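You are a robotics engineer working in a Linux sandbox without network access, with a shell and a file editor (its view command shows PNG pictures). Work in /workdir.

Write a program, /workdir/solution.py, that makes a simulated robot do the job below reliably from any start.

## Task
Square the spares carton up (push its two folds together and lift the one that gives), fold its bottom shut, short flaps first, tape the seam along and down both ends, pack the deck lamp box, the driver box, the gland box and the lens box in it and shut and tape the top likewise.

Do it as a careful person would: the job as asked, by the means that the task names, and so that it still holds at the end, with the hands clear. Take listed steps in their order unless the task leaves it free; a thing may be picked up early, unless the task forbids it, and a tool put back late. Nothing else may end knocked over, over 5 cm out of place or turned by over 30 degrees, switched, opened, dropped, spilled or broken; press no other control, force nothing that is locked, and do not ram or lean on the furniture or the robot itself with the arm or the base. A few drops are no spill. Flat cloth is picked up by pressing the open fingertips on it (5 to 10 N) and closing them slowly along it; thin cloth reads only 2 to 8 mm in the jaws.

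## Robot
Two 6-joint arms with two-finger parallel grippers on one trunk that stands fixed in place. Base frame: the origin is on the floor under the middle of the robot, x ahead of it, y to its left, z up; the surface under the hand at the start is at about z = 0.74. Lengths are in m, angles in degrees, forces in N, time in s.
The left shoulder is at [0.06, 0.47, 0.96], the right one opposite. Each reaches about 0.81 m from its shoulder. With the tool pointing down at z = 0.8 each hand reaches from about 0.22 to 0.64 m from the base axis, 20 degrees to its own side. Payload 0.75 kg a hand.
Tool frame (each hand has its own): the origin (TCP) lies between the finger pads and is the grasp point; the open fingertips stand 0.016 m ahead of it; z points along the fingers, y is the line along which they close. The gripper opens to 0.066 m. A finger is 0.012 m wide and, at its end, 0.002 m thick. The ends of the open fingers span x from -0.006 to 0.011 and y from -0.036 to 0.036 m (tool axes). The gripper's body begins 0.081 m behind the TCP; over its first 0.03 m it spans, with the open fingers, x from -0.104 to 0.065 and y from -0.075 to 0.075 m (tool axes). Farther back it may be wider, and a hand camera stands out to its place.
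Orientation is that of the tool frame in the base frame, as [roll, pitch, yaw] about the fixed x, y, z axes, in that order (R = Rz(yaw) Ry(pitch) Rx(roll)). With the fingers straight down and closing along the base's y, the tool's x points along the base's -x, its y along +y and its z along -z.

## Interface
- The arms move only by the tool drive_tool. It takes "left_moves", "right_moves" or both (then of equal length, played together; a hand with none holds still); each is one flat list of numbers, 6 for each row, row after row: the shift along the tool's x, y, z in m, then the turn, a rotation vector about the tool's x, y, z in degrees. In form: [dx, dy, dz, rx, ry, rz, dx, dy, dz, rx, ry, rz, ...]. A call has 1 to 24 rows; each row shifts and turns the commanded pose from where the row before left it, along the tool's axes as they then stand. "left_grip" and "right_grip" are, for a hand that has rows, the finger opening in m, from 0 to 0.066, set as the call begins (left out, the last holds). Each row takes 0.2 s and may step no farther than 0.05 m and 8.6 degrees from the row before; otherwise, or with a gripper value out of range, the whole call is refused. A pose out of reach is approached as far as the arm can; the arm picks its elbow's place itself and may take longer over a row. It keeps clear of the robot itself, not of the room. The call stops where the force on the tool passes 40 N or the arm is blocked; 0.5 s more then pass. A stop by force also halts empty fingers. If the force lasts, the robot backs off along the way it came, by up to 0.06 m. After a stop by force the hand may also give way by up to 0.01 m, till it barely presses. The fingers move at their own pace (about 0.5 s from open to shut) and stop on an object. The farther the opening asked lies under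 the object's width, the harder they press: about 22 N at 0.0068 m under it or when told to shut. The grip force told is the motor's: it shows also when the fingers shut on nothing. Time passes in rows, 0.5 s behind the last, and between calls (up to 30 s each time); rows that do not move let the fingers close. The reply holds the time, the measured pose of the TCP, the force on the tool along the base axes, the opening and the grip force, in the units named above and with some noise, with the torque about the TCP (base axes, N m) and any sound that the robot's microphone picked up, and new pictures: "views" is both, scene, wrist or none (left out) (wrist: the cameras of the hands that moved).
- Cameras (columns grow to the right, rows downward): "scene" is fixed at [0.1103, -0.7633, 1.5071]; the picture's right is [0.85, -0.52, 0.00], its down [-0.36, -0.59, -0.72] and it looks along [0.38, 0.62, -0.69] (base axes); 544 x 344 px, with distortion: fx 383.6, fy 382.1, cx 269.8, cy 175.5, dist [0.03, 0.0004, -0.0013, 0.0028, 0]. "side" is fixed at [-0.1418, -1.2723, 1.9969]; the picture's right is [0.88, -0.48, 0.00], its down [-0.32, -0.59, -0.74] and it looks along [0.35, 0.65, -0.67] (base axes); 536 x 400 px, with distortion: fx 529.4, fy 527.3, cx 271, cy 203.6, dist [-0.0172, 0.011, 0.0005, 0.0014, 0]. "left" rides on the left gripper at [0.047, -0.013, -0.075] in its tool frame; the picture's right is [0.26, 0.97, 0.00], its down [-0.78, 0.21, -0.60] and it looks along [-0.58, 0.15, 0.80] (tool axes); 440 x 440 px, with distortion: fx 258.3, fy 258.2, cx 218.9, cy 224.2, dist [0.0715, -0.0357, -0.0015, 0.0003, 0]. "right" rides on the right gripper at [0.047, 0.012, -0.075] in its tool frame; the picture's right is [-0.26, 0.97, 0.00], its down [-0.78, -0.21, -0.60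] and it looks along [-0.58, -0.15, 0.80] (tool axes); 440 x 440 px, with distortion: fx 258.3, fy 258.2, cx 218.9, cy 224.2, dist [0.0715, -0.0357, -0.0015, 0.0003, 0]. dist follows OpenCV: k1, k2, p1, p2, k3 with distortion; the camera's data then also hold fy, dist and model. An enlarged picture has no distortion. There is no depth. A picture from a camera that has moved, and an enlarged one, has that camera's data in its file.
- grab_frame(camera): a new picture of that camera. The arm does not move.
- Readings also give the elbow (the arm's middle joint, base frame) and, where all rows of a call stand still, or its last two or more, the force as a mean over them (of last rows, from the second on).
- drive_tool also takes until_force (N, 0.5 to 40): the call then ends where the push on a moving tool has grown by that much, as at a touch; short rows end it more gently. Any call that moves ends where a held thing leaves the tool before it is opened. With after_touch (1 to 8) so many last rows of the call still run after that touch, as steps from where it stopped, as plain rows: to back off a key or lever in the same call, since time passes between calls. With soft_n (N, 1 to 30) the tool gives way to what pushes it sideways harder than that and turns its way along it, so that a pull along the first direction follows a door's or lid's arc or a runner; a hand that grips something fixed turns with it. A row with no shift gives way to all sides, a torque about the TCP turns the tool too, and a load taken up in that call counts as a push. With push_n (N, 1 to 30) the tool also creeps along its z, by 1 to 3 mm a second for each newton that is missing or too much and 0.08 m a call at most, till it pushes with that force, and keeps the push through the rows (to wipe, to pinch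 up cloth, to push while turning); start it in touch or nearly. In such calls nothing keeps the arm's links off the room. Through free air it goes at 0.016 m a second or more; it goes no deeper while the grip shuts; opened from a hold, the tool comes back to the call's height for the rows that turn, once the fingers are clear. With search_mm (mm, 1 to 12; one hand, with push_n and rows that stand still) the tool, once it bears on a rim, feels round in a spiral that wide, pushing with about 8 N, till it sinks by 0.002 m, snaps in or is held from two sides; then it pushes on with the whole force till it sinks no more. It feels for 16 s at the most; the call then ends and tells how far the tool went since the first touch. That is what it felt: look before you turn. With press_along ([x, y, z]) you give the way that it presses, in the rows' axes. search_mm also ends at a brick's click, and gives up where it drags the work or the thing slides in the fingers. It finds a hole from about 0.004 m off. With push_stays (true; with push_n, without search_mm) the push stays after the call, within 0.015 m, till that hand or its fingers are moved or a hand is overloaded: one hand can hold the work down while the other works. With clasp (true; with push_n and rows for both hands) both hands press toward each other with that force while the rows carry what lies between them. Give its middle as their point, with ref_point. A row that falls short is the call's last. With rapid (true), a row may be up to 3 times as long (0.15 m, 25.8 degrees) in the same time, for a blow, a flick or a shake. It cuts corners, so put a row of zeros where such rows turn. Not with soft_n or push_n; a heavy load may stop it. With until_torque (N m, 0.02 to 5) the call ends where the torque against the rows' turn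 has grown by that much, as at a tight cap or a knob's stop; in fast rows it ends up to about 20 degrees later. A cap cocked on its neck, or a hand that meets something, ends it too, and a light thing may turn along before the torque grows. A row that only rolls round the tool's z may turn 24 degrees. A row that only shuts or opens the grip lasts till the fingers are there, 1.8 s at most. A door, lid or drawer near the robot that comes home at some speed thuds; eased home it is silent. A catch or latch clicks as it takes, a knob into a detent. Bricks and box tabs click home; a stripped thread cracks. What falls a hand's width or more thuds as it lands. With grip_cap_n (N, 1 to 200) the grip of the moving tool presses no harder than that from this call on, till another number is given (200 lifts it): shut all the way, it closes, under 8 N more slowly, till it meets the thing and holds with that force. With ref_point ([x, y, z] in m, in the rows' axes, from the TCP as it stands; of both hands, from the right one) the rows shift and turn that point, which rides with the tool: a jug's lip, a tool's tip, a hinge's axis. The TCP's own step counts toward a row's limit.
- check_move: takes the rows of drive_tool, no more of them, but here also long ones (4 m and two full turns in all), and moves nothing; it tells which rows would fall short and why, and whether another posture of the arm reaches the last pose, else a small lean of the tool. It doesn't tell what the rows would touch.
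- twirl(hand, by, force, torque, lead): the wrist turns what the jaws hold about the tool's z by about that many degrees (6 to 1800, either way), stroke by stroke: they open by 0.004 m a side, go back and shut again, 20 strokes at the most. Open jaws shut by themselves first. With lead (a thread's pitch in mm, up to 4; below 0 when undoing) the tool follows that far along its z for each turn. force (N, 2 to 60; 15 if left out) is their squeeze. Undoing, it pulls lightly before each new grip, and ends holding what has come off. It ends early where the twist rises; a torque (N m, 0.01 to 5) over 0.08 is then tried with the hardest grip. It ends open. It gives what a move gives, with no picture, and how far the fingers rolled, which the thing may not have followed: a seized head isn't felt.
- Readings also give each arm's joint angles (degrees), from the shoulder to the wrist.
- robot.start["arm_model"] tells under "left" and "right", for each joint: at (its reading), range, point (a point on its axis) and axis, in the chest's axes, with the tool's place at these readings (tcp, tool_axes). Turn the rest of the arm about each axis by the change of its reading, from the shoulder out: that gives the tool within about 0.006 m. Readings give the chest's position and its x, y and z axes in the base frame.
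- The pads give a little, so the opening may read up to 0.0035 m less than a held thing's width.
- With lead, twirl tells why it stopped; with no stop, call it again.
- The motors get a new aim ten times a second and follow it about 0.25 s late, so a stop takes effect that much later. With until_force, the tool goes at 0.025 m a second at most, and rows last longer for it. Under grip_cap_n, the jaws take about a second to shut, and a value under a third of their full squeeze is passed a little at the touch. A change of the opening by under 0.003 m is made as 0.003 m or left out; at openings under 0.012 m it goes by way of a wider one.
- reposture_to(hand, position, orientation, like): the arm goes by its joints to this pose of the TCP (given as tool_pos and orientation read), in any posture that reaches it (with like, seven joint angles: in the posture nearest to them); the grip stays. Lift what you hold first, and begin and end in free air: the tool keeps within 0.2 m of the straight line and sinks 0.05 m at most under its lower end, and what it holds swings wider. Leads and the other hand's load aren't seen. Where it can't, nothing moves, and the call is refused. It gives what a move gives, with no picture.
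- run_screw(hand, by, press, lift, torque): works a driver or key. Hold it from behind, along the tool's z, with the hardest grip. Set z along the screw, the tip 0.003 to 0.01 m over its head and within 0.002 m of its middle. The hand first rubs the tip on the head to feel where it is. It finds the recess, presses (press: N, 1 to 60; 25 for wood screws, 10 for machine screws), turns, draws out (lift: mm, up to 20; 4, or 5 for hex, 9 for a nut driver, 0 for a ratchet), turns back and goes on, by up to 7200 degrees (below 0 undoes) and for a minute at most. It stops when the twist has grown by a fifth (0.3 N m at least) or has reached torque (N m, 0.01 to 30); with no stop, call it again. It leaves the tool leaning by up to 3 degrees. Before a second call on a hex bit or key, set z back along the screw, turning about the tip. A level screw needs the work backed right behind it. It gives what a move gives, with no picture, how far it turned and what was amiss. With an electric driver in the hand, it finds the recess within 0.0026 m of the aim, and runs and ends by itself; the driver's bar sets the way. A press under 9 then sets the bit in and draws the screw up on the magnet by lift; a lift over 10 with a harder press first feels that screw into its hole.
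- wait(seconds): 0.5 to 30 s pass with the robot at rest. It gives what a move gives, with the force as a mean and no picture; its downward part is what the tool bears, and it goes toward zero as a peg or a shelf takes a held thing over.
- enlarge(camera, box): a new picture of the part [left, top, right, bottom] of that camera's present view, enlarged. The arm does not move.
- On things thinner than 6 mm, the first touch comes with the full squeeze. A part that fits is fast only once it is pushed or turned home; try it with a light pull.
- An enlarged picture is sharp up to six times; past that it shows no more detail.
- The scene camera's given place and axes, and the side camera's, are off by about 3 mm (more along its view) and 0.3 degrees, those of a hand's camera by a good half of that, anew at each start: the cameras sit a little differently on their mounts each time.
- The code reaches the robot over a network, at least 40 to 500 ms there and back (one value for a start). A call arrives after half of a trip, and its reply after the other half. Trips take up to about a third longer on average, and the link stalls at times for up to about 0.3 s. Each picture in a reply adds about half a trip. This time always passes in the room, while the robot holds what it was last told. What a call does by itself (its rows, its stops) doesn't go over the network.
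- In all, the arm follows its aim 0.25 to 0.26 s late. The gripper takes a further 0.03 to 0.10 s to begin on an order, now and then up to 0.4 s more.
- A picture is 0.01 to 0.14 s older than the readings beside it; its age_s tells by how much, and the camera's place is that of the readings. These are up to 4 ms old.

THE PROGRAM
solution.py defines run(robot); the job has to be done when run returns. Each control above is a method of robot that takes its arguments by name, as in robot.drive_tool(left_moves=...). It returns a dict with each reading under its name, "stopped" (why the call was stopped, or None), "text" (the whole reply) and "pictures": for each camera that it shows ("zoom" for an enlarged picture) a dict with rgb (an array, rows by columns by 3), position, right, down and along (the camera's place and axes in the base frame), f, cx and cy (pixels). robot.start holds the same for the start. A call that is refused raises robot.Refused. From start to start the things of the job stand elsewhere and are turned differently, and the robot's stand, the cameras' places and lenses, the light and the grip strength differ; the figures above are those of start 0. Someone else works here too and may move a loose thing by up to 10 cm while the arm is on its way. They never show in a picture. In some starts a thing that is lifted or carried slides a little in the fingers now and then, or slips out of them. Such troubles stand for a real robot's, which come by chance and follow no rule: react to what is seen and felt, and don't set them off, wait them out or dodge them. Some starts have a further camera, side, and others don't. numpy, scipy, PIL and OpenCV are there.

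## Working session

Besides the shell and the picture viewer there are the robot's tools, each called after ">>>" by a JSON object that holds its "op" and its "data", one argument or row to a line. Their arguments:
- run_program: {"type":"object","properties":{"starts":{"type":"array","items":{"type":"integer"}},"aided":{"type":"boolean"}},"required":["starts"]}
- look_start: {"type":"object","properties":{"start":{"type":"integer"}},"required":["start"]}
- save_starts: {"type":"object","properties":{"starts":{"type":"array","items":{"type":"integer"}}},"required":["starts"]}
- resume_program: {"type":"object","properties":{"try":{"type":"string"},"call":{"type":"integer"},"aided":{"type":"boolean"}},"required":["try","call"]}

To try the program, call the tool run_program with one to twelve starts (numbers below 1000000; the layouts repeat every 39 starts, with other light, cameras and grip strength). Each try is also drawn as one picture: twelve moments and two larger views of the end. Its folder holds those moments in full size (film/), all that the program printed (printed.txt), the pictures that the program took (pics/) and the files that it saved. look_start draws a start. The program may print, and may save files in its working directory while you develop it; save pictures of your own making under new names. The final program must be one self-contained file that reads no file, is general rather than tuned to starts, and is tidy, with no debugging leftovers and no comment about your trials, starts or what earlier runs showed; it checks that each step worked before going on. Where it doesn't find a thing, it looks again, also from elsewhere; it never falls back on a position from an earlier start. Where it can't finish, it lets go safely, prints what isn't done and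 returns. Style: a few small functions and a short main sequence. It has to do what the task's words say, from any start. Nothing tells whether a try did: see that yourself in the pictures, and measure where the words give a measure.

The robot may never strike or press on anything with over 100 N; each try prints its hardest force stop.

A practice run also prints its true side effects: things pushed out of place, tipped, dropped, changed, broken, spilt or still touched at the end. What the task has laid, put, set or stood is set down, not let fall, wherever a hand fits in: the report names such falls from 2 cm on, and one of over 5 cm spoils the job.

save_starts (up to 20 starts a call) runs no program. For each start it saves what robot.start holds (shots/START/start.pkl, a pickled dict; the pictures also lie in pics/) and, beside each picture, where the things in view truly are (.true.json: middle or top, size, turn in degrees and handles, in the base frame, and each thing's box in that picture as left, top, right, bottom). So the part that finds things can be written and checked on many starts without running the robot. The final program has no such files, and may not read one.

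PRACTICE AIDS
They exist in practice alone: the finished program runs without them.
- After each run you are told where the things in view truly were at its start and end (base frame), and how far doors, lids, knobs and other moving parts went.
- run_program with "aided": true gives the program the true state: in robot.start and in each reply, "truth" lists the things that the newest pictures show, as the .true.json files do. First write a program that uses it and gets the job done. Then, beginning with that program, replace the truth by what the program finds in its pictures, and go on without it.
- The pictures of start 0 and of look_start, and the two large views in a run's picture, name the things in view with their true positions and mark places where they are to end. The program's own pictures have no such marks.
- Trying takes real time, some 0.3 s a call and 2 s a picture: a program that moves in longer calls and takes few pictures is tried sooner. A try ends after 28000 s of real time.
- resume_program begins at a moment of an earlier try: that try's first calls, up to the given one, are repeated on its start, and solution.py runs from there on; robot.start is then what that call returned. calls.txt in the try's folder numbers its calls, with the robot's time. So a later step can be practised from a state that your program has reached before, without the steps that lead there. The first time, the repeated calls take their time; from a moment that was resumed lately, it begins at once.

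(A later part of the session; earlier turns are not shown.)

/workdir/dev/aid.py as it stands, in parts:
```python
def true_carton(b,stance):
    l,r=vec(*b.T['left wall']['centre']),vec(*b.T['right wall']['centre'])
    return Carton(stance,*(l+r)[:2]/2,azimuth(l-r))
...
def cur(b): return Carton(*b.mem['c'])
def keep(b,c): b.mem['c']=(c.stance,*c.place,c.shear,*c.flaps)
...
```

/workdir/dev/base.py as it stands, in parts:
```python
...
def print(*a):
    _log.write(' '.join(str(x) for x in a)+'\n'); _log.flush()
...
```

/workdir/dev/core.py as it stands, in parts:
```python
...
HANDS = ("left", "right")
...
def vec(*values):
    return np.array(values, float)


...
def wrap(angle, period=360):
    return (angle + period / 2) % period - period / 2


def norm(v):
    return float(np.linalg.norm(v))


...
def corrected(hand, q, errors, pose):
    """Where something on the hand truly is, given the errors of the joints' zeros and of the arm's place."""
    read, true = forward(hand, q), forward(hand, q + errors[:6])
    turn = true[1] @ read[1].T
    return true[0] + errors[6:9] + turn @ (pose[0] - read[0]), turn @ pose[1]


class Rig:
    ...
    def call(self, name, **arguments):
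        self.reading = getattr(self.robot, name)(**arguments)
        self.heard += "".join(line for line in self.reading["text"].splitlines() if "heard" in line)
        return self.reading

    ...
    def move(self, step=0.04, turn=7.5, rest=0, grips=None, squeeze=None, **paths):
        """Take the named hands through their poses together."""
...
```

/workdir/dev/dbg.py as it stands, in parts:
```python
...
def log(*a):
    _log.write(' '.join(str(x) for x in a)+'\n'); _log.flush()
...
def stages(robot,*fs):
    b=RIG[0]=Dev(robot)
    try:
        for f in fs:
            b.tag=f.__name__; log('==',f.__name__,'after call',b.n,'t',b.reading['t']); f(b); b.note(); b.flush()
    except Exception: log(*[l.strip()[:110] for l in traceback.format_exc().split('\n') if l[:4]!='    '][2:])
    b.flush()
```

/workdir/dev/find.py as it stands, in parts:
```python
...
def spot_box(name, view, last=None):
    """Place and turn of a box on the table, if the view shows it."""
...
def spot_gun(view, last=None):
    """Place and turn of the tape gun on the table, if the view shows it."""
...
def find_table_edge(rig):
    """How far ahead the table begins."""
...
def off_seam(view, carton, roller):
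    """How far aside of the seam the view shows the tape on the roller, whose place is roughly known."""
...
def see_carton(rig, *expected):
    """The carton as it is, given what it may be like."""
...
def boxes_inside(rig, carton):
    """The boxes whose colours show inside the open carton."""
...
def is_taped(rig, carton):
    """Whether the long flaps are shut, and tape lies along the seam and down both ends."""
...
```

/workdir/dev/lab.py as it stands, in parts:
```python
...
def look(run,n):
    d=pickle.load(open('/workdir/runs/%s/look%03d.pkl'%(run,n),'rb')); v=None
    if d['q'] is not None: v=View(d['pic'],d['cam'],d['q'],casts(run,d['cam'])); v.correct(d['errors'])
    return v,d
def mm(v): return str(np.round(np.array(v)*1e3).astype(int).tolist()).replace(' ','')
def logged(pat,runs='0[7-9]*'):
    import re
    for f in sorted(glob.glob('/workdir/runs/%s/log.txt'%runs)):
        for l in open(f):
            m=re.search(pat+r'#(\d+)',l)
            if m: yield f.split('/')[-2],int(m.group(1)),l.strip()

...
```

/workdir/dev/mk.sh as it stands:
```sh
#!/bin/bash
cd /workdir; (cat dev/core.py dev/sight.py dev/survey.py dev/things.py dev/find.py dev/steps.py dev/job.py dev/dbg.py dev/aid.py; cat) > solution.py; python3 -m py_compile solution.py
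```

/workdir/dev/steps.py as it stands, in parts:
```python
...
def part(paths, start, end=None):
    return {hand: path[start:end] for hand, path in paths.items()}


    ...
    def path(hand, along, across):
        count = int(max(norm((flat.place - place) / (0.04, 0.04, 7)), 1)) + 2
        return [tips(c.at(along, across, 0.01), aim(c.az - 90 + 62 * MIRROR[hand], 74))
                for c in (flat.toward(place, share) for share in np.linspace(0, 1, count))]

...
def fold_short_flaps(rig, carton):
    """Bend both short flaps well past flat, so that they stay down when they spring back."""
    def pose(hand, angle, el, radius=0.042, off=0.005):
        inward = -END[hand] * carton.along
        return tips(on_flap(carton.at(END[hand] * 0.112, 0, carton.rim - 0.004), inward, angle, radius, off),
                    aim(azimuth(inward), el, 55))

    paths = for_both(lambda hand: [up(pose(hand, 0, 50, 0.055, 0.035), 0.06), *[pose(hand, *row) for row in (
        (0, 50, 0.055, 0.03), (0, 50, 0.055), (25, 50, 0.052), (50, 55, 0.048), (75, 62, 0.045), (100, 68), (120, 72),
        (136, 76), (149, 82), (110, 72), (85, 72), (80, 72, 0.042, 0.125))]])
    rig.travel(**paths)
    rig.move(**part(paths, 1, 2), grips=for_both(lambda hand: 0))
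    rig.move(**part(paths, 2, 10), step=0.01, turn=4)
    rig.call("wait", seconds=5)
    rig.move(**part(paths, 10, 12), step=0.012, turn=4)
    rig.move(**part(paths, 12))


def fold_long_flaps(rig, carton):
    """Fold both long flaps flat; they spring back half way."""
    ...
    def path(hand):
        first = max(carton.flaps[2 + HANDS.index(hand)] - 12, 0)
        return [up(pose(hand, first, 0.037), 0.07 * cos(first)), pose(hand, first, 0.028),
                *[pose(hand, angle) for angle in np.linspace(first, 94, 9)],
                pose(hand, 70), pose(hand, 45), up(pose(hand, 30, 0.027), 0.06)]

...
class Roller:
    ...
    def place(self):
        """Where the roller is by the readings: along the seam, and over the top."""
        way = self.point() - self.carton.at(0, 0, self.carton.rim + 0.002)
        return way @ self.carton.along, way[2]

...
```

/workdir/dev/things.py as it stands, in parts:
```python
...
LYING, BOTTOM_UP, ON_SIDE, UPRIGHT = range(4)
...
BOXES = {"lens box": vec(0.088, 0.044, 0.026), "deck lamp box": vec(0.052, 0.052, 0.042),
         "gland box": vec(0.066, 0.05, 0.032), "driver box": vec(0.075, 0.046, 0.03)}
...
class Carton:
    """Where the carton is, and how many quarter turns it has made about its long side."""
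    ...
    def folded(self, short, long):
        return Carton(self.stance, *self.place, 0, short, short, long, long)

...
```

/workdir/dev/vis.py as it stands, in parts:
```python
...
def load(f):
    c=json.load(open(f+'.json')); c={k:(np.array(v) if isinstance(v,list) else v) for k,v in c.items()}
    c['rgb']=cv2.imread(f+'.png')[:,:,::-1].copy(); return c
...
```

```bash
cd /workdir; for f in /tmp/sb.py /tmp/g.py /tmp/ro.py /tmp/s3.py /tmp/h.py /tmp/pk.py /tmp/c1.py dev/chk.py dev/l.sh; do echo "=== $f"; cat $f; done; ls runs | tail -30
```

```text
=== /tmp/sb.py
import sys
exec(open('/workdir/dev/lab.py').read())
_bf=best_fit
ims=[]
for a in sys.argv[1:]:
    run,n,name=a.split(':'); name=[k for k in BOXES if k.startswith(name)][0]
    v,d=look(run,int(n)); t=d['T'][name]; last=vec(*t['centre'][:2],t['yaw']+(90 if name=='gland box' else 0)); R=[]
    def best_fit(*a,**k):
        r=_bf(*a,**k); R.append((r,a[1][0],a[2])); return r
    p=spot_box(name,v,last); print(a,p)
    for (pl,q),im,model in R:
        top=face_points(model(pl)[-1],16); things=v.thing(pl[:2])
        print('   ',pl,q,'known',np.isfinite(v.sample(things,1.1*top-0.1*top.mean(0))).mean(),'white',np.mean(v.sample(v.tint,top)<0.22),'tint',np.nanpercentile(v.sample(v.tint,top),[10,30,50]),{o[:4]:round(np.mean(v.sample(v.colour(*c),top)),2) for o,c in COLOURS.items()})
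    im=draw(v,R[0][2](R[0][0][0])) if R else np.clip(v.rgb[:,:,::-1],0,255).astype(np.uint8)
    ims+=[im]+([(np.nan_to_num(R[0][1],nan=0.5)*255).astype(np.uint8)[...,None].repeat(3,2)] if R else [])
sheet(ims,4,0.85)
=== /tmp/g.py
import sys,pickle,numpy as np
exec(open('/workdir/dev/lab.py').read())
src=open('/workdir/dev/aid.py').read(); exec(src[:src.index('Q=[0]')])
H=pickle.load(open('/workdir/runs/'+sys.argv[1]+'/hist.pkl','rb'))
a,b=int(sys.argv[2]),int(sys.argv[3]); I=lambda v,s=1:str(np.round(np.array(v)*s).astype(int).tolist()).replace(' ','')
class B: pass
last=None
for e in H:
    if a<=e['n']<=b and e['n']!=last:
        last=e['n']; bb=B(); bb.T=T=e['T']; A=e['arms']['right']; t=T['red tape gun']
        p,R=corrected('right',e['q']['right'],A['errors'],(np.array(e['right']),forward('right',e['q']['right'])[1]))
        print(e['n'],'%.1f'%e['t'],'tcp',I(p,1e3),'q',I(e['q']['right']),'gun',I(t['centre'],1e3),'y%d t%d'%(t['yaw'],t['tilt']),'in tool: centre',I(R.T@(vec(*t['centre'])-p),1e3),'handle',I(R.T@(vec(*t['handles'][0])-p),1e3),'g',I(-R[2],100))
=== /tmp/ro.py
import sys,pickle,numpy as np
exec(open('/workdir/dev/lab.py').read())
src=open('/workdir/dev/aid.py').read(); exec(src[:src.index('Q=[0]')])
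H=pickle.load(open('/workdir/runs/'+sys.argv[1]+'/hist.pkl','rb'))
a,b=int(sys.argv[2]),int(sys.argv[3]); I=lambda v,s=1:str(np.round(np.array(v)*s).astype(int).tolist()).replace(' ','')
class B: pass
last=None; c0=None
for e in H:
    if a<=e['n']<=b and e['n']!=last:
        last=e['n']; bb=B(); bb.T=T=e['T']; A=e['arms']['right']
        p,R=corrected('right',e['q']['right'],A['errors'],(np.array(e['right']),forward('right',e['q']['right'])[1]))
        cc,G=gun_truth(bb,R@GUN_GRASP[1].T)
        w=T['right wall']; top='left top flap' in T and T['left top flap'].get('now',0)>50
        if c0 is None: c0=true_carton(bb,UPRIGHT if top else BOTTOM_UP); w0=vec(*w['centre']); l0=vec(*T['left wall']['centre'])
        M=np.array([c0.along,c0.across,Z]); o=c0.at(0,0,c0.rim+0.002)
        r=M@(cc+G@ROLLER-o); g=(G.T@(p-cc),G.T@R); z=g[1][:,2]
        x=M@G[:,0]
        F=M@np.array(e['F']['right'][:3]); FL=M@np.array(e['F']['left'][:3])
        print(e['n'],'%.0f'%e['t'],''.join(h[0] for h in e['used']),'roller',I(r,1e3),'lean %.0f aside %.0f'%(np.degrees(np.arctan2(x[0],-x[2])),np.degrees(np.arcsin(G[2,2]))),'grip',I(g[0],1e3),'el%.0f'%np.degrees(np.arctan2(-z[2],z[0])),'rot%.0f'%np.degrees(np.arctan2(g[1][1,0],g[1][0,0])),'e',I(M@(p-A['goal'][0]),1e3),'F',I(F),'FL',I(FL),'rw',I(M@(vec(*w['centre'])-w0),1e3),'lw',I(M@(vec(*T['left wall']['centre'])-l0),1e3),*['%.0f'%T[k]['now'] for k in ((('back top flap','front top flap') if top else ('back bottom flap','front bottom flap'))) if k in T])
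=== /tmp/s3.py
exec(open('/workdir/dev/lab.py').read())
import re,time
LF=[]; _bf=best_fit
def best_fit(*a,**k):
    LF.append(_bf(*a,**k)); return LF[-1]
for run,n,l in logged('handle',sys.argv[1]):
    if len(sys.argv)>2 and str(n) not in sys.argv[2:]: continue
    ns=sorted(int(f[-7:-4]) for f in glob.glob('/workdir/runs/%s/look*.pkl'%run)); ns=[k for k in ns if k<=n][-3:]
    vs=[look(run,k) for k in ns]; near=pickle.load(open('/workdir/runs/%s/near%03d.pkl'%(run,n),'rb')); t=vs[-1][1]['T']['red tape gun']
    LF.clear(); t0=time.time()
    r=spot_handle([v for v,_ in vs],near); d=vec(*t['centre'])-t['handles'][0]
    print(run[4:],n,'near',mm(near),'h',mm(t['handles'][0]),'t%d'%t['tilt'],r and 'err %s ang %.0f zz%.2f'%(mm(r[0]-0.0045*r[1][:,0]-t['handles'][0]),np.degrees(np.arccos(unit(d)@r[1][:,0])),r[1][2,2]),['%.2f'%q for _,q in LF],'%.1fs'%(time.time()-t0))
    if len(sys.argv)>2:
        ims=[]
        for v,_ in vs:
            im=None
            for val,q in LF: im=draw(v,block(val[:3],spin(Z*val[3])@spin(-Y*val[4])@spin(X*val[5]),(0.129,0.022,0.034)),im=im)
            ims.append(draw(v,block(vec(*t['handles'][0]),np.eye(3),[0.004]*3),(255,0,0),im))
        IMS=globals().get('IMS',[])+ims; sheet(IMS,3,0.8)
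=== /tmp/h.py
import sys,pickle,numpy as np
exec(open('/workdir/dev/lab.py').read())
H=pickle.load(open('/workdir/runs/'+sys.argv[1]+'/hist.pkl','rb'))
a,b=int(sys.argv[2]),int(sys.argv[3]); I=lambda v,s=1:str(np.round(np.array(v)*s).astype(int).tolist()).replace(' ','')
last=None
for e in H:
    if a<=e['n']<=b and e['n']!=last:
        last=e['n']; o=[]
        for h in e['used']:
            A=e['arms'][h]; p=corrected(h,e['q'][h],A['errors'],(np.array(e[h]),np.eye(3)))[0]
            o.append('%s%s e%s F%s'%(h[0].upper(),I(p,1e3),I(p-A['goal'][0],1e3),I(e['F'][h][:3])))
        for n in sys.argv[4:]:
            for k,t in e['T'].items():
                if k.startswith(n): o.append('%s%s%s'%(''.join(w[0] for w in k.split()),I(t['centre'],1e3),' %.0f'%t['now'] if 'now' in t else ' y%d t%d'%(t['yaw'],t['tilt'])))
        print(e['n'],'%.0f'%e['t'],*o)
=== /tmp/pk.py
exec(open('/workdir/dev/lab.py').read())
import re
for run in sys.argv[1:]:
    H=pickle.load(open('/workdir/runs/'+run+'/hist.pkl','rb')); L=open('/workdir/runs/'+run+'/log.txt').read()
    a=int(re.search(r'== pack_boxes after call (\d+)',L).group(1)); b=int(re.search(r'== <lambda> after call (\d+)',L).group(1))
    last=None; print(run)
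    for e in H:
        if a<=e['n']<=b:
            T=e['T']; l,r=vec(*T['left wall']['centre']),vec(*T['right wall']['centre']); c=Carton(3,*(l+r)[:2]/2,azimuth(l-r)); o=[]
            for m in BOXES:
                d=vec(*T[m]['centre'])-c.at(0,0,0)
                if abs(d@c.along)<0.11 and abs(d@c.across)<0.08 and d[2]<0.1: o.append('%s%s t%d'%(m[:2],mm((d@c.along,d@c.across,d[2])),T[m]['tilt']))
            if o!=last: print(' ',e['n'],mm(c.place[:2]),*o)
            last=o
=== /tmp/c1.py
exec(open('/workdir/dev/chk.py').read())
e=float(sys.argv[1]); P=Places(e)
b=Fake(); O={'boxes':PARKED}
if e<0.19: O['leaf']=leaflet()
def do(tag,f,*a,**obs):
    try: f(b,*a)
    except Failed as e: print(tag,'FAILED',e,'k',b.k)
    b.notes=[n.split('[')[0] for n in b.notes]; b.report(tag,{**O,**obs},lim=0.012) if b.S else 0
A=Carton(LYING,*P.squaring,-90); do('watch',watch,A); do('square',square_up,A);do('watch',watch,A); do('tumble',tumble,A,P.bottom_up)
B=Carton(BOTTOM_UP,*P.bottom_up); do('watch',watch,B,c=solid(B,0.254))
do('slide',slide,B,P.taping); B=Carton(BOTTOM_UP,*P.taping); do('watch',watch,B,c=solid(B,0.254))
def seam(b,B):
    G=vec(0.26+e,-0.6,15); take_gun(b,G); lay_tape(b,B)
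def shut(B):
    do('short',fold_short_flaps,B,c=shell(B,0,B.rim+0.076,False)); do('watch',watch,B,c=solid(B,B.rim+0.076))
    do('long',fold_long_flaps,B,c=solid(B,B.rim)); do('watch',watch,B,c=solid(B,B.rim+0.054))
    do('tape',seam,B); do('watch',watch,B,c=solid(B,B.rim)); do('watch_tape',watch_tape,B,c=solid(B,B.rim))
shut(B)
do('tumble',tumble,B,P.on_side); C=Carton(ON_SIDE,*P.on_side); do('watch',watch,C,c=solid(C,0.154,0.09,-0.037))
do('tumble',tumble,C,P.upright); D=Carton(UPRIGHT,*P.upright); do('watch',watch,D,c=solid(D,0.18)); do('slide',slide,D,P.packing); D=Carton(UPRIGHT,*P.packing); do('watch',watch,D,c=solid(D,0.18))
b.travel(right=[HOME['right']]); O={}
def pk(b,n,*a): b.travel(left=[nearest_viewing_pose('left',vec(0.36,0.25,TABLE),-45,62,0.48)]); pack(b,n,*a)
for n,x in zip(BOXES,P.parking[0]+vec(0,0.24,0.08,0.16)): do('pack',pk,n,vec(x,0.285,90),D,wall=shell(D,0,0.103),flap=shell(D,0.103,0.179))
for az,el in ((-60, 88), (-20, 82), (-80, 80)):
    v=nearest_viewing_pose('left',D.at(0,0,0.03),az,el,0.44); print('inside',v[0]+v[1]@vec(0.047,-0.013,-0.075)-D.at(0,0,0.03))
do('watch',watch,D,c=solid(D,0.18))
do('slide',slide,D,P.taping); D=Carton(UPRIGHT,*P.taping); do('watch',watch,D,c=solid(D,0.18))
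shut(D)
=== dev/chk.py
import sys
for f in ('core','sight','survey','things','find','steps','job','body'): exec(open('/workdir/dev/%s.py'%f).read())
sys.path.insert(0,'/workdir/dev'); from lay import things
from scipy.spatial import cKDTree
np.set_printoptions(precision=3,suppress=True,linewidth=170)
class R0:
    class Refused(Exception): pass
_HP={}
def hp(w):
    w=round(w,3)
    if w not in _HP: _HP[w]=hand_points(w,0.012)
    return _HP[w]
def ring(c,r,h):
    return np.array([[c[0]+r*cos(a),c[1]+r*sin(a),z] for a in range(0,360,20) for z in (-h,0,h)])
GUNP=np.vstack([ring((0.034,0.0095),0.053,0.027),ring((0.1415,-0.05),0.011,0.027),box_points((-0.1535,-0.024,-0.029,-0.007,-0.017,0.017),0.015),box_points((0.08,0.14,-0.05,-0.02,-0.027,0.027),0.015)])
def capsule(a,b,r):
    d=unit(b-a); e=unit(np.cross(d,vec(0.3,0.2,0.9))); f=np.cross(d,e)
    return np.array([a+(b-a)*s+r*(e*cos(k)+f*sin(k)) for s in np.linspace(0,1,14) for k in range(0,360,45)])
def boxdist(P,c,R,half):
    d=np.abs((P-c)@R)-half
    return (np.linalg.norm(np.maximum(d,0),axis=1)+np.minimum(d.max(1),0)).min()
class Fake(Rig):
    def __init__(s):
        s.robot=R0; s.arms={}; s.w={h:OPEN for h in HANDS}; s.S=[]; s.gun=None; s.t=0; s.obs={}; s.k=0; s.notes=[]
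        for h in HANDS:
            a=Arm.__new__(Arm); a.hand=h; a.load=NO_LOAD; a.taken_from=None; a.errors=np.zeros(12); a.way=np.zeros(6); a.sure=True
            a.q=best_posture(h,[HOME[h]])[1]; a.sent=a.command(HOME[h],a.q); s.arms[h]=a
        s.heard='rip'; s.reading={'stopped':None,'text':'','right_gripper_force':27}
    def at(s,h): return s.goal(h)
    def force(s,h): return np.zeros(3)
    def width(s,h): return s.w[h]
    def rec(s,q=None):
        qq={h:s.arms[h].q.copy() for h in HANDS}; qq.update(q or {})
        s.S.append((qq,dict(s.w),s.gun if s.arms['right'].load[0] else None,s.k))
    def rows_to(s,c): s.rec(); return super().rows_to(c)
    def move(s,**k):
        s.k+=1; s.w.update(k.get('grips') or {}); return super().move(**k)
    def strain(s,h): return vec(max(0.752+0.016-s.goal(h)[0][2],0)/0.004,0)
    def call(s,name,**k):
        if name=='drive_tool': s.t+=0.8+0.2*max(len(v) for n,v in k.items() if 'moves' in n)/6
        if name=='wait': s.t+=k['seconds']
        if name=='reposture_to':
            h=k['hand']; q=np.delete(k['like'],2); q0=s.arms[h].q; s.k+=1; s.t+=3; s.notes.append('jump %s k%d %s'%(h[0],s.k,(q-q0).round()))
            for x in np.linspace(q0,q,int(np.abs(q-q0).max()/6)+2): s.rec({h:x})
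        return s.reading
    def report(s,tag,obs={},show=True,lim=0.02):
        res={}
        def put(n,v,k):
            if n not in res or v<res[n][0]: res[n]=(v,k)
        for q,w,gun,k in s.S:
            PP={}
            for h in HANDS:
                e,wr,p,_,_,R=chain(h,q[h]); H=hp(w[h]); body=H[:,2]<-0.03
                parts={h[0].upper()+'tip':H[~body]@R.T+p,h[0].upper()+'hand':H[body]@R.T+p,h[0].upper()+'arm':np.vstack([capsule(e,wr,0.04),capsule((e+SHOULDER[h])/2,e,0.04)])}
                if h=='right' and gun is not None: parts['gun']=((GUNP-gun[0])@gun[1])@R.T+p
                PP[h]=parts
                put(h[0]+' joint',min((q[h]-JOINT_LOW).min(),(JOINT_HIGH-q[h]).min())/1000,k); put(h[0]+' reach',REACH-norm(wr-SHOULDER[h]),k)
                for n,pts in parts.items():
                    put(n+'-table',pts[:,2].min()-TABLE,k)
                    put(n+'-platform',boxdist(pts,vec(-0.12,0,0.79),np.eye(3),vec(0.3,0.65,0.04)),k)
                    for on,bs in obs.items():
                        for b in bs: put(n+'-'+on,boxdist(pts,*b),k)
            for ln,lp in PP['left'].items():
                tr=cKDTree(lp)
                for rn,rp in PP['right'].items(): put(ln+'/'+rn,tr.query(rp)[0].min(),k)
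        o=['%s %.0f@%d'%(n,v*1e3,k) for n,(v,k) in res.items() if v<lim]
        if show: print('%-10s t%.0f'%(tag,s.t),'; '.join(o),*s.notes)
        s.S=[]; s.k=0; s.t=0; s.notes=[]; return res
def leaflet(x=0.465,y=-0.242,yaw=-7.3):
    R=spin(Z*yaw)@spin(Y*30); return [(vec(x,y,TABLE)+R@vec(0.02,0,0.15),R,vec(0.02,0.21,0.15))]
def static(b,h,poses,gun=None):
    m,q=best_posture(h,poses)
    if m==-360: return False
    b.gun=gun; b.arms['right'].load=(0.43,np.zeros(3)) if gun else NO_LOAD
    for p in poses: q=nearest_posture(h,p,q); b.rec({h:q})
    return m
def solid(c,h,half_w=0.077,w0=0): return [(c.at(0,w0,h/2),np.column_stack([c.along,-c.across,Z]),vec(0.113,half_w,h/2))]
def shell(c,lo,hi,ends=True):
    R=np.column_stack([c.along,-c.across,Z]); m=(lo+hi)/2; hh=(hi-lo)/2
    return [(c.at(0,s*0.086,m),R,vec(0.113,0.012,hh)) for s in (1,-1)]+[(c.at(s*0.122,0,m),R,vec(0.012,0.076,hh)) for s in (1,-1) if ends]
PARKED=[(vec(0.4,0.285,0.761),np.eye(3),vec(0.15,0.044,0.021))]
HELD=[(vec(-0.048,-0.018,-0.008),aim(0,105,180))]
def see_held_gun(rig,c):
    rig.travel(left=[nearest_viewing_pose('left',rig.at("right")[0]-0.04*Z,c.az+180,35,0.45)]); rig.gun=HELD[0]; return rig.gun
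def close_in(rig,hand,place,spot,grasp_at,lift):
    g=grasp_at(place)
    if g is None: raise Failed('no grasp')
    rig.travel(**{hand:[hover(g),up(g,0.05),g,up(g,lift)]}); rig.move(**{hand:[up(g,0.05),g]},step=0.025,grips={hand:OPEN}); return g
def take_box(rig,name,place,grasp_at,lift):
    g=close_in(rig,'left',place,None,partial(grasp_at,name),lift); rig.w['left']=BOXES[name][1]; rig.move(left=up(g,lift)); return g
def take_gun(rig,place):
    g=close_in(rig,'right',place,None,on_gun,0.15); rig.w['right']=0.022; rig.gun=GUN_GRASP; rig.arms['right'].taken_from=g; rig.arms['right'].load=(0.43,np.zeros(3)); rig.move(right=lifted(g))
def watch(b,c): b.travel(**{h:[nearest_viewing_pose(h,c.at(0,0,0.1),58*MIRROR[h],50,0.43)] for h in HANDS}); b.w={h:OPEN for h in HANDS}
def log(*a): pass
Roller.place=lambda s:(max(s.row[0]-0.008,-0.126),max(s.row[1],0.005) if abs(s.row[0])<0.11 and abs(s.row[2])<20 else s.row[1])
_go=Roller.go
def _go2(s,*r,**k):
    if s.row[0]>0.105 and s.row[2]>70 and s.row[1]<0:
        s.rig.gun=(s.rig.gun[0],spin(Z*15)@HELD[0][1]); s.rig.w['right']=0.022+(0.005 if s.row[0]<0.095 else 0)
    _go(s,*r,**k); return s.row[0]>-0.118
Roller.go=_go2
_hf=hold_flaps
def hold_flaps(r,c):
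    try: _hf(r,c)
    except Failed: pass
def off_seam(v,c,p): return 0.0
Fake.look=lambda s,c:None
def watch_tape(b,c):
    P={'left':nearest_viewing_pose('left',c.at(0,0,c.rim),c.az-180,45,0.44),'right':nearest_viewing_pose('right',c.at(0,0,c.rim),c.az-10,45,0.44)}
    for h,p in P.items():
        d=c.at(0,0,c.rim)-(p[0]+p[1]@vec(0.047,0.012*MIRROR[h],-0.075)); b.notes.append('%s az%+.0f el%.0f d%.2f'%(h,wrap(azimuth(d)-c.az,180),np.degrees(np.arcsin(-unit(d)[2])),norm(d)))
    b.travel(**{h:[p] for h,p in P.items()})
def mm(v): return str(np.round(np.array(v)*1e3).astype(int).tolist()).replace(" ","")
=== dev/l.sh
#!/bin/bash
# l.sh run start [from-pattern]
f=/workdir/runs/$1_start$2/log.txt; sed -n "/${3:-==}/,\$p" $f | grep -v "heard: rip" | awk '/box#/{ if ($0 ~ /NONE/ || $0 !~ /q0\.[89]|q1\./ || $0 ~ /err \[-?[0-9][0-9][0-9]?,-?[0-9][0-9]/) print; next} {print}' | sed 's/File "solution.py", line [0-9]*, in //g; s/(the readings are.*one//; s/the commanded pose is now the measured one//' | cut -c1-230
077_start0
078_start0
078_start13
078_start14
078_start40
078_start41
078_start42
078_start44
078_start45
078_start47
078_start48
079_start0
080_start0
081_start1
081_start13
081_start18
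081_start20
081_start26
082_start121
082_start129
082_start132
082_start134
082_start135
082_start139
082_start146
082_start149
082_start151
082_start153
082_start154
082_start155
```

```bash
cd /workdir; cat > /tmp/reg.py <<'EOF'
import sys,re,time,os
exec(open('/workdir/dev/lab.py').read())
src=open('/workdir/dev/aid.py').read(); exec(src[:src.index('Q=[0]')])
what,runs=sys.argv[1],sys.argv[2]
Q=[0]; _bf=best_fit
def best_fit(*a,**k):
    r=_bf(*a,**k); Q[0]=r[1]; return r
class B: pass
def before(run,n,k):
    ns=sorted(int(f[-7:-4]) for f in glob.glob('/workdir/runs/%s/look*.pkl'%run)); return [x for x in ns if x<=n][-k:]
if what=='box':
    st=[0,0,0,0]; E=[]
    for run,n,l in logged('box',runs):
        name=[k for k in BOXES if l.split()[1]==k[:4]][0]; v,d=look(run,n); t=d['T'].get(name)
        if t is None: continue
        tr=vec(*t['centre'][:2],t['yaw']+(90 if name=='gland box' else 0)); hov='hover' in l
        p=spot_box(name,v,tr+(0.005,0.005,3) if hov else None); was='NONE' not in l
        st[2*was+(p is not None)]+=1
        e=None if p is None else (norm(p[:2]-tr[:2]),wrap(p[2]-tr[2],90 if 'lamp' in name else 180))
        if p is not None and hov: E.append(e)
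        if was and p is None or e and (e[0]>(0.008 if hov else 0.02) or abs(e[1])>8): print(run,n,name,'|',l[4:],'| now',e and '%.0f %.0f'%(e[0]*1e3,e[1]),'q%.2f'%Q[0],flush=True)
    print('none/none none/found found/none found/found',st,np.abs(E).mean(0))
if what=='gun':
    st=[0,0,0,0]; E=[]
    for run,n,l in logged('gun',runs):
        v,d=look(run,n); t=d['T'].get('red tape gun')
        if t is None: continue
        tr=vec(*t['centre'][:2],t['yaw']); hov='hover' in l
        p=spot_gun(v,tr+(0.005,0.005,2) if hov else None); was='NONE' not in l
        st[2*was+(p is not None)]+=1
        e=None if p is None else (norm(p[:2]-tr[:2]),wrap(p[2]-tr[2]))
        if p is not None and hov: E.append(e)
        if was!=(p is not None) or e and (e[0]>(0.008 if hov else 0.02) or abs(e[1])>5): print(run,n,'|',l[4:],'| now',e and '%.0f %.0f'%(e[0]*1e3,e[1]),'q%.2f'%Q[0],'t',t['tilt'],flush=True)
    print(st,np.abs(E).mean(0))
if what=='off':
    for run,n,l in logged('off',runs):
        f='/workdir/runs/%s/roller%03d.pkl'%(run,n)
        if not os.path.exists(f): continue
        s,pl,p=pickle.load(open(f,'rb')); v,d=look(run,n)
        try: r=off_seam(v,Carton(s,*pl),p)
        except Failed: r=np.nan
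        old=l.split()[1]
        if old=='None' or not abs(r*1e3-float(old))<2.5: print(run,l,'now %.0f'%(r*1e3),np.round(v.scores,3),flush=True)
        B.n=getattr(B,'n',0)+1
    print(B.n)
if what=='carton':
    for run,n,l in logged('carton',runs):
        vs=[look(run,k) for k in before(run,n,2)]; m=re.match(r'carton#\d+ (\d) \[(.*?)\] (\S+) (\[.*?\]|\S+) q(\S+)',l); s=int(m.group(1))
        pl=vec(*eval(m.group(2)))/1e3; fl=[float(x) for x in m.group(4).strip('[]').split()]
        g=Carton(s,*pl+0.006,float(m.group(3))+2,*([0]+fl if s%2 else fl))
        views_from_both_sides=lambda r,t:[[v for v,_ in vs]]
        try: c=see_carton(None,g)
        except Failed: print(run,l,'FAIL q%.2f'%Q[0],flush=True); continue
        d=norm(c.place[:2]-pl)
        if d>0.003 or Q[0]<float(m.group(5))-0.08 or s%2 and np.abs(vec(*c.flaps)-fl)[2:].max()>8: print(run,l,'| now',mm(c.place[:2]),'%.1f'%c.az,np.round(c.flaps),'q%.2f'%Q[0],flush=True)
        B.n=getattr(B,'n',0)+1; B.q=getattr(B,'q',0)+Q[0]-float(m.group(5))
    print(B.n,B.q/B.n)
if what=='taped':
    last=None
    for run,n,l in logged('(?:taped|carton)',runs):
        if l.startswith('carton'): last=l; continue
        m=re.match(r'carton#\d+ (\d) \[(.*?)\] (\S+) (\[.*?\]|\S+) q(\S+)',last)
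        c=Carton(int(m.group(1)),*vec(*eval(m.group(2)))/1e3,float(m.group(3)),0,*[float(x) for x in m.group(4).strip('[]').split()])
        look_at=lambda *a,**k:[look(run,k)[0] for k in before(run,n,2)]
        print(run,l,'now',is_taped(None,c),np.round(getattr(c,'shares',0),2),flush=True)
if what=='inside':
    for run,n,l in logged('inside',runs):
        v,d=look(run,n); b=B(); b.T=d['T']; look_at=lambda *a,**k:[v]
        r=boxes_inside(b,true_carton(b,UPRIGHT)); print(run,l,'now',len(r),np.round(list(b.shares.values()),3))
if what=='edge':
    for f in sorted(glob.glob('/workdir/runs/%s/log.txt'%runs)):
        L=open(f).read(); m=re.search(r's_park after call (\d+).*?edge (\S+)',L,re.S); run=f.split('/')[-2]
        if not m: continue
        ns=sorted(int(f[-7:-4]) for f in glob.glob('/workdir/runs/%s/look*.pkl'%run)); k=[x for x in ns if x>int(m.group(1))][0]
        look_at=lambda *a,**kk:[look(run,k)[0]]
        try: print(run,m.group(2),'%.3f'%find_table_edge(None))
        except Failed: print(run,m.group(2),'FAIL')
EOF
export OMP_NUM_THREADS=1 OPENBLAS_NUM_THREADS=1
(for w in edge inside taped off gun; do echo "== $w"; python3 /tmp/reg.py $w '08[12]*'; done > /tmp/reg1.txt 2>&1 &) ; (for w in box carton; do echo "== $w"; python3 /tmp/reg.py $w '082*'; done > /tmp/reg2.txt 2>&1 &) ; sleep 100; cat /tmp/reg1.txt /tmp/reg2.txt
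```

```text
== edge
082_start121 0.168 0.168
082_start132 0.300 0.300
082_start134 0.176 0.176
082_start135 0.172 0.172
082_start139 0.304 0.304
082_start146 0.172 0.172
082_start149 0.300 0.300
082_start151 0.200 0.200
082_start153 0.172 0.172
082_start154 0.168 0.168
082_start155 0.172 0.172
== inside
082_start121 inside#361 4 [0.019 0.059 0.011 0.04 ] now 3 [0.02  0.061 0.011 0.047]
082_start134 inside#512 4 [0.061 0.049 0.067 0.067] now 4 [0.062 0.043 0.067 0.03 ]
082_start139 inside#339 4 [0.048 0.016 0.01  0.054] now 3 [0.057 0.015 0.009 0.051]
082_start146 inside#348 4 [0.017 0.062 0.057 0.044] now 4 [0.014 0.068 0.059 0.056]
082_start153 inside#347 4 [0.055 0.061 0.082 0.064] now 4 [0.057 0.061 0.084 0.053]
082_start154 inside#412 4 [0.016 0.059 0.052 0.049] now 4 [0.025 0.058 0.041 0.057]
082_start155 inside#382 4 [0.015 0.056 0.067 0.037] now 4 [0.016 0.061 0.066 0.052]
== taped
082_start121 taped#267 True [1. 1. 1.] now True [1. 1. 1.]
082_start134 taped#350 False 0 now False 0
082_start134 taped#421 True [1. 1. 1.] now True [1. 1. 1.]
082_start134 taped#628 True [1. 1. 1.] now True [1. 1. 1.]
082_start139 taped#240 True [1. 1. 1.] now True [1. 1. 1.]
082_start139 taped#459 True [1. 1. 1.] now True [1. 1. 1.]
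082_start146 taped#253 True [1. 1. 1.] now True [1. 1. 1.]
082_start146 taped#463 True [1. 1. 1.] now True [1. 1. 1.]
082_start153 taped#253 True [1. 1. 1.] now True [1. 1. 1.]
082_start154 taped#249 False 0 now False 0
082_start154 taped#318 True [1. 1. 1.] now True [1. 1. 1.]
082_start155 taped#288 True [1. 1. 1.] now True [1. 1. 1.]
== off
45
== gun
== box
082_start121 307 lens box | 307 lens hover [525,287] 90 q0.96 err [-5,10] 1 t0 | now 11 1 q0.96
082_start121 322 deck lamp box | 322 deck hover [364,285] 92 q0.96 err [-6,5] 3 t0 | now 8 3 q0.97
082_start132 84 lens box | 84 lens  [466,266] -5 q0.68 err [-40,-23] 85 t0 | now None q0.69
082_start154 358 lens box | 358 lens hover [527,287] 90 q0.99 err [-6,6] 0 t0 | now 8 0 q0.99
082_start154 372 deck lamp box | 372 deck hover [362,282] 90 q0.99 err [-9,0] -0 t0 | now 9 -0 q0.99
082_start155 35 deck lamp box | 35 deck  [507,-123] 200 q0.88 err [-2,-1] -9 t0 | now 2 -9 q0.88
082_start155 55 deck lamp box | 55 deck  [507,-123] 200 q0.88 err [-2,-1] -9 t0 | now 2 -9 q0.88
none/none none/found found/none found/found [56, 0, 1, 315] [0.004 0.49 ]
== carton
```

```bash
cd /workdir; cat /tmp/reg1.txt | sed -n '/== off/,$p'; sed -n '/== carton/,$p' /tmp/reg2.txt; cat > /tmp/sf.py <<'EOF'
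exec(open('/workdir/dev/lab.py').read())
import re
for f in sorted(glob.glob('/workdir/runs/%s/log.txt'%sys.argv[1])):
    run=f.split('/')[-2]; L=open(f).read(); H=pickle.load(open('/workdir/runs/'+run+'/hist.pkl','rb'))
    for m in re.finditer(r'>#(\d+) t\S+ fold_short_flaps.*?carton#(\d+) (\d).*?\n(?:.*?>#(\d+) t\S+ fold_long_flaps.*?carton#(\d+))?',L,re.S):
        a,b=int(m.group(1)),int(m.group(2)); w='bottom' if m.group(3)=='1' else 'top'
        E=[e for e in H if a<=e['n']<=b+1]; o=[]
        for s in ('left','right'):
            v=[e['T']['%s %s flap'%(s,w)]['now'] for e in E]; e=E[int(np.argmax(v))]; A=e['arms'][s]
            p=corrected(s,e['q'][s],A['errors'],(np.array(e[s]),np.eye(3)))[0]
            o.append('%s %.0f>%.1f e%s F%s'%(s[0],max(v),v[-1],mm(p-A['goal'][0]),mm(vec(*e['F'][s][:3])/1e3)))
        if m.group(4):
            E=[e for e in H if int(m.group(4))<=e['n']<=int(m.group(5))]
            o.append('| long calls %d maxF %.0f %.0f'%(len(E),*[max(norm(e['F'][s][:3]) for e in E) for s in HANDS])); o+=['%.0f'%E[-1]['T']['%s %s flap'%(s,w)]['now'] for s in ('back','front')]
        print(run[4:],w[:3],*o)
EOF
python3 /tmp/sf.py '0[78][28]*'
```

```text
== off
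45
== gun
== carton
137 -0.009617894934985334
start0 bot l 144>85.3 e[2,-2,6] F[-2,2,2] r 141>83.3 e[-1,5,3] F[-4,1,4] | long calls 18 maxF 12 11 53 50
start13 bot l 144>85.3 e[2,-1,6] F[-2,3,3] r 145>85.6 e[-2,4,2] F[-3,0,4] | long calls 20 maxF 13 12 53 51
start13 top l 136>80.8 e[4,-3,8] F[-2,2,4] r 145>86.0 e[0,6,3] F[-1,0,4] | long calls 22 maxF 17 26 51 53
start14 bot l 143>85.0 e[1,-3,6] F[-2,4,2] r 145>86.1 e[0,6,3] F[-4,0,2] | long calls 20 maxF 13 12 53 52
start40 bot l 142>84.7 e[2,-3,6] F[-1,4,1] r 144>85.7 e[-1,5,2] F[-4,0,1] | long calls 19 maxF 13 11 53 52
start40 top l 137>81.7 e[2,-3,8] F[-1,5,4] r 144>85.9 e[-1,6,3] F[-4,1,3] | long calls 21 maxF 17 20 51 53
start42 bot l 141>83.5 e[2,-3,6] F[-2,5,1] r 142>84.5 e[-2,5,3] F[-4,0,2] | long calls 19 maxF 13 12 52 51
start45 bot l 143>85.1 e[1,-2,6] F[-1,3,2] r 148>87.9 e[-2,4,4] F[-4,0,3] | long calls 19 maxF 13 11 53 52
start47 bot l 142>84.4 e[1,-3,6] F[0,3,2] r 148>87.7 e[0,5,5] F[-4,0,4] | long calls 20 maxF 13 12 41 9
start48 bot l 144>85.4 e[1,-2,7] F[-1,4,3] r 145>85.8 e[-2,4,3] F[-4,0,2] | long calls 20 maxF 13 12 53 52
start48 top l 141>83.8 e[4,-3,7] F[-1,4,3] r 147>87.1 e[0,4,2] F[-4,0,3] | long calls 21 maxF 11 12 51 53
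start121 bot l 140>82.9 e[1,-2,7] F[-2,5,2] r 143>84.6 e[-2,4,3] F[-4,0,2] | long calls 21 maxF 14 12 52 50
start121 top l 129>76.2 e[2,-5,11] F[-1,2,6] r 143>84.5 e[-1,5,3] F[-3,1,3] | long calls 16 maxF 18 23 1 1
start134 bot l 143>84.5 e[1,-1,7] F[-1,2,3] r 139>81.9 e[-2,5,5] F[-4,1,2] | long calls 22 maxF 14 14 52 49
start134 top l 141>83.4 e[1,-2,6] F[-1,2,3] r 142>83.7 e[-2,4,4] F[-3,1,3] | long calls 21 maxF 12 15 49 52
start135 bot l 145>86.1 e[2,-2,7] F[-1,6,2] r 141>83.5 e[-1,4,3] F[-4,0,2] | long calls 19 maxF 14 10 2 28
start139 bot l 140>83.2 e[2,-3,7] F[-3,5,2] r 146>86.3 e[-1,4,3] F[-1,1,4] | long calls 20 maxF 14 13 52 53
start139 top l 139>82.3 e[2,-2,8] F[-2,4,3] r 148>87.6 e[0,5,3] F[-5,-1,3] | long calls 22 maxF 16 22 52 53
start146 bot l 144>85.3 e[1,-2,6] F[-2,2,2] r 146>86.2 e[-2,3,3] F[-2,1,2] | long calls 20 maxF 14 12 53 51
start146 top l 144>85.5 e[2,-3,5] F[-1,3,3] r 143>84.8 e[0,5,3] F[-3,0,3] | long calls 20 maxF 13 13 51 53
start149 bot l 146>86.9 e[1,-2,6] F[-2,3,2] r 140>82.5 e[-1,6,3] F[-2,1,3] | long calls 20 maxF 14 13 8 24
start153 bot l 141>83.4 e[1,-2,6] F[-2,5,2] r 148>87.7 e[-1,4,4] F[-4,-1,3] | long calls 19 maxF 13 12 52 53
start153 top l 129>76.2 e[2,-7,11] F[-1,2,5] r 148>87.8 e[0,5,4] F[-3,0,3] | long calls 16 maxF 18 24 2 1
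start154 bot l 143>84.7 e[1,-3,7] F[0,4,2] r 148>87.8 e[-2,3,3] F[-5,-1,2] | long calls 19 maxF 14 12 53 53
start154 top l 130>76.5 e[2,-7,13] F[0,0,6] r 148>87.8 e[0,4,3] F[-3,0,3] | long calls 16 maxF 16 21 1 1
start155 bot l 144>85.4 e[0,-4,4] F[-1,4,2] r 147>87.7 e[0,4,3] F[-4,0,4] | long calls 20 maxF 13 11 53 53
start155 top l 130>76.7 e[1,-7,12] F[0,-2,7] r 148>87.9 e[1,4,3] F[-4,0,4] | long calls 16 maxF 24 28 6 1
```

```bash
cd /workdir; python3 - <<'EOF'
import re
s=open('dev/steps.py').read()
s=s.replace('''    rig.call("wait", seconds=5)
    rig.move(**part(paths, 10, 12), step=0.012, turn=4)''','''    rig.call("wait", seconds=25)
    rig.move(**part(paths, 10, 12), step=0.012, turn=4)''')
open('dev/steps.py','w').write(s)
EOF
dev/l.sh 082 149 "== bring" | head -30; dev/l.sh 082 135 "== bring" | head -20
cat <<'EOF' | dev/mk.sh
def t1(b):
    b.quiet=False; c=cur(b); fold_short_flaps(b,c); c=see_carton(b,c.folded(85,0)); keep(b,c); log('LONG',b.n); fold_long_flaps(b,c); see_carton(b,c.folded(85,45),c.folded(85,15))
def run(robot): stages(robot,t1)
EOF
```

```text
== bring after call 160 t 286.4
 >#160 t286 slide
  carton#169 1 [377,-109] 120.1 [ 5  7  1 -1] q0.77 err [3,2] 0.1 | rw 90
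== fold_shut after call 169 t 302.8
 >#169 t303 fold_short_flaps
  carton#179 1 [380,-110] 120.7 [85 85 -2 -2] q0.85 err [5,4] 0.3 | lbf 87 rbf 82 rw 90
 >#179 t328 fold_long_flaps
  carton#201 1 [343,-137] 121.7 [85 85  7 23] q0.77 err [2,3] 0.4 | bbf 8 fbf 24 lbf 88 rbf 85 rw 88
 >#201 t365 carry
  carton#211 1 [363,-119] 115.6 [85 85  7 23] q0.81 err [2,3] 0.5 | bbf 8 fbf 24 lbf 88 rbf 85 rw 88
 >#211 t382 carry
  carton#221 1 [362,-114] 116.5 [85 85  6 23] q0.84 err [2,3] 0.5 | bbf 8 fbf 24 lbf 88 rbf 85 rw 88
 >#221 t400 carry
  carton#231 1 [365,-117] 115.9 [85 85  7 24] q0.79 err [2,4] 0.5 | bbf 8 fbf 24 lbf 88 rbf 85 rw 88
 >#231 t416 carry
  carton#241 1 [363,-113] 116.3 [85 85  6 23] q0.84 err [3,3] 0.6 | bbf 8 fbf 24 lbf 88 rbf 85 rw 88
 >#241 t434 carry
  carton#251 1 [365,-113] 116.7 [85 85  6 23] q0.80 err [3,3] 0.7 | bbf 8 fbf 24 lbf 88 rbf 85 rw 88
s fold_shut bring <run_path>.Failed: the carton couldn't be slid into place 
== bring after call 165 t 261.4
 >#165 t261 slide
  carton#174 1 [315,-126] 112.8 [8 3 0 0] q0.85 err [0,-8] -1.2 | rw 89
== fold_shut after call 174 t 275.8
 >#174 t276 fold_short_flaps
  carton#184 1 [315,-127] 113.0 [85 85 -2 -1] q0.85 err [1,-6] -1.1 | lbf 86 rbf 84 rw 88
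 >#184 t298 fold_long_flaps
  carton#205 1 [284,-146] 106.7 [85 85  0 29] q0.86 err [0,-5] -1.4 | fbf 28 lbf 86 rbf 84 rw 89
 >#205 t332 carry
  carton#215 1 [277,-136] 102.0 [85 85 -1 28] q0.91 err [0,-5] -1.4 | fbf 28 lbf 86 rbf 83 rw 89
 >#215 t346 carry
  carton#225 1 [278,-135] 102.4 [85 85 -1 28] q0.89 err [0,-5] -1.3 | fbf 28 lbf 86 rbf 83 rw 89
 >#225 t360 carry
  carton#235 1 [279,-135] 102.5 [85 85 -1 28] q0.91 err [-1,-5] -1.3 | fbf 28 lbf 86 rbf 83 rw 89
 >#235 t375 carry
  carton#245 1 [280,-135] 102.4 [85 85 -1 28] q0.91 err [0,-5] -1.3 | fbf 28 lbf 86 rbf 83 rw 89
 >#245 t389 carry
  carton#255 1 [279,-135] 102.8 [85 85 -1 28] q0.88 err [0,-5] -1.2 | fbf 28 lbf 86 rbf 83 rw 89
s fold_shut bring <run_path>.Failed: the carton couldn't be slid into place 
```

>>> {"op": "resume_program", "data": {
  "try": "082_start149",
  "call": 169,
  "aided": true
}}

```text
start 149: the program ran to its end; ended at 383 s after 31 calls; force stops 0; side effects: none; picture: runs/083_start149/film.png
truly, at the start (base frame, m): spares carton middle [0.447, -0.157, 0.742], turned -83.0 degrees; deck lamp box middle [0.496, 0.138, 0.761], turned 96.0 degrees; spares carton inside top [0.403, -0.162, 0.818], turned -83.0 degrees; driver box middle [0.637, 0.247, 0.755], turned 37.0 degrees; gland box middle [0.405, 0.18, 0.756], turned -146.0 degrees; lens box middle [0.511, 0.032, 0.753], turned -110.0 degrees; spares carton front bottom flap middle [0.359, -0.168, 0.742], turned to 0.0 degrees (shut 90.0, open 0.0); spares carton left bottom flap middle [0.359, -0.133, 0.748], turned to 0.0 degrees (shut 90.0, open 0.0); spares carton back bottom flap middle [0.377, -0.317, 0.751], turned to 0.0 degrees (shut 90.0, open 0.0); spares carton left wall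 middle [0.443, -0.122, 0.748], turned to 2.0 degrees (shut 90.0, open 0.0); spares carton back wall middle [0.466, -0.306, 0.751], turned to 178.0 degrees (shut 90.0, open 0.0); spares carton right bottom flap middle [0.386, -0.351, 0.744], turned to -0.0 degrees (shut 90.0, open 0.0); spares carton right wall middle [0.47, -0.341, 0.744], turned to 2.0 degrees (shut 90.0, open 0.0); spares carton left top flap middle [0.527, -0.112, 0.748], turned to 0.0 degrees (shut 90.0, open 0.0); spares carton front top flap middle [0.535, -0.146, 0.742], turned to 0.0 degrees (shut 90.0, open 0.0); spares carton back top flap middle [0.554, -0.295, 0.751], turned to 0.0 degrees (shut 90.0, open 0.0)
truly, at the end (base frame, m): spares carton middle [0.311, -0.152, 0.866], turned -58.0 degrees; deck lamp box middle [0.492, 0.28, 0.761], turned -1.0 degrees; spares carton inside top [0.377, -0.111, 0.911], turned -58.0 degrees; driver box middle [0.346, 0.28, 0.755], turned -91.0 degrees; gland box middle [0.423, 0.263, 0.756], turned -160.0 degrees; lens box middle [0.556, 0.288, 0.753], turned -108.0 degrees; spares carton left bottom flap middle [0.338, -0.05, 0.914], turned to 88.9 degrees (shut 90.0, open 0.0); spares carton front bottom flap middle [0.336, -0.136, 0.942], turned to 49.7 degrees (shut 90.0, open 0.0); spares carton left wall middle [0.319, -0.017, 0.866], turned to 88.8 degrees (shut 90.0, open 0.0); spares carton right bottom flap middle [0.417, -0.175, 0.915], turned to 88.0 degrees (shut 90.0, open 0.0); spares carton back bottom flap middle [0.418, -0.089, 0.94], turned to 52.7 degrees (shut 90.0, open 0.0); spares carton right wall middle [0.436, -0.208, 0.866], turned to 88.8 degrees (shut 90.0, open 0.0); spares carton left top flap middle [0.319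, -0.017, 0.782], turned to 0.0 degrees (shut 90.0, open 0.0); spares carton back wall middle [0.444, -0.073, 0.866], turned to 91.2 degrees (shut 90.0, open 0.0); spares carton front top flap middle [0.312, -0.151, 0.778], turned to 0.7 degrees (shut 90.0, open 0.0); spares carton right top flap middle [0.436, -0.208, 0.782], turned to -0.0 degrees (shut 90.0, open 0.0)
truly, parts that move: spares carton front bottom flap turns from 90 (shut) to 0 (open) degrees: 0 at the start, 0 to 85.7 on the way, 49.7 at the end; spares carton left bottom flap turns from 90 (shut) to 0 (open) degrees: 0 at the start, -11.6 to 146.4 on the way, 88.9 at the end; spares carton back bottom flap turns from 90 (shut) to 0 (open) degrees: 0 at the start, 0 to 90.3 on the way, 52.7 at the end; spares carton left wall turns from 90 (shut) to 0 (open) degrees: 2 at the start, 2 to 135 on the way, 88.8 at the end; spares carton back wall turns from 90 (shut) to 0 (open) degrees: 178 at the start, 45 to 178 on the way, 91.2 at the end; spares carton right bottom flap turns from 90 (shut) to 0 (open) degrees: -0 at the start, -11.4 to 141.6 on the way, 88 at the end; spares carton right wall turns from 90 (shut) to 0 (open) degrees: 2 at the start, 2 to 135 on the way, 88.8 at the end; spares carton left top flap turns from 90 (shut) to 0 (open) degrees: 0 at the start, 0 to 0 on the way, 0 at the end
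```

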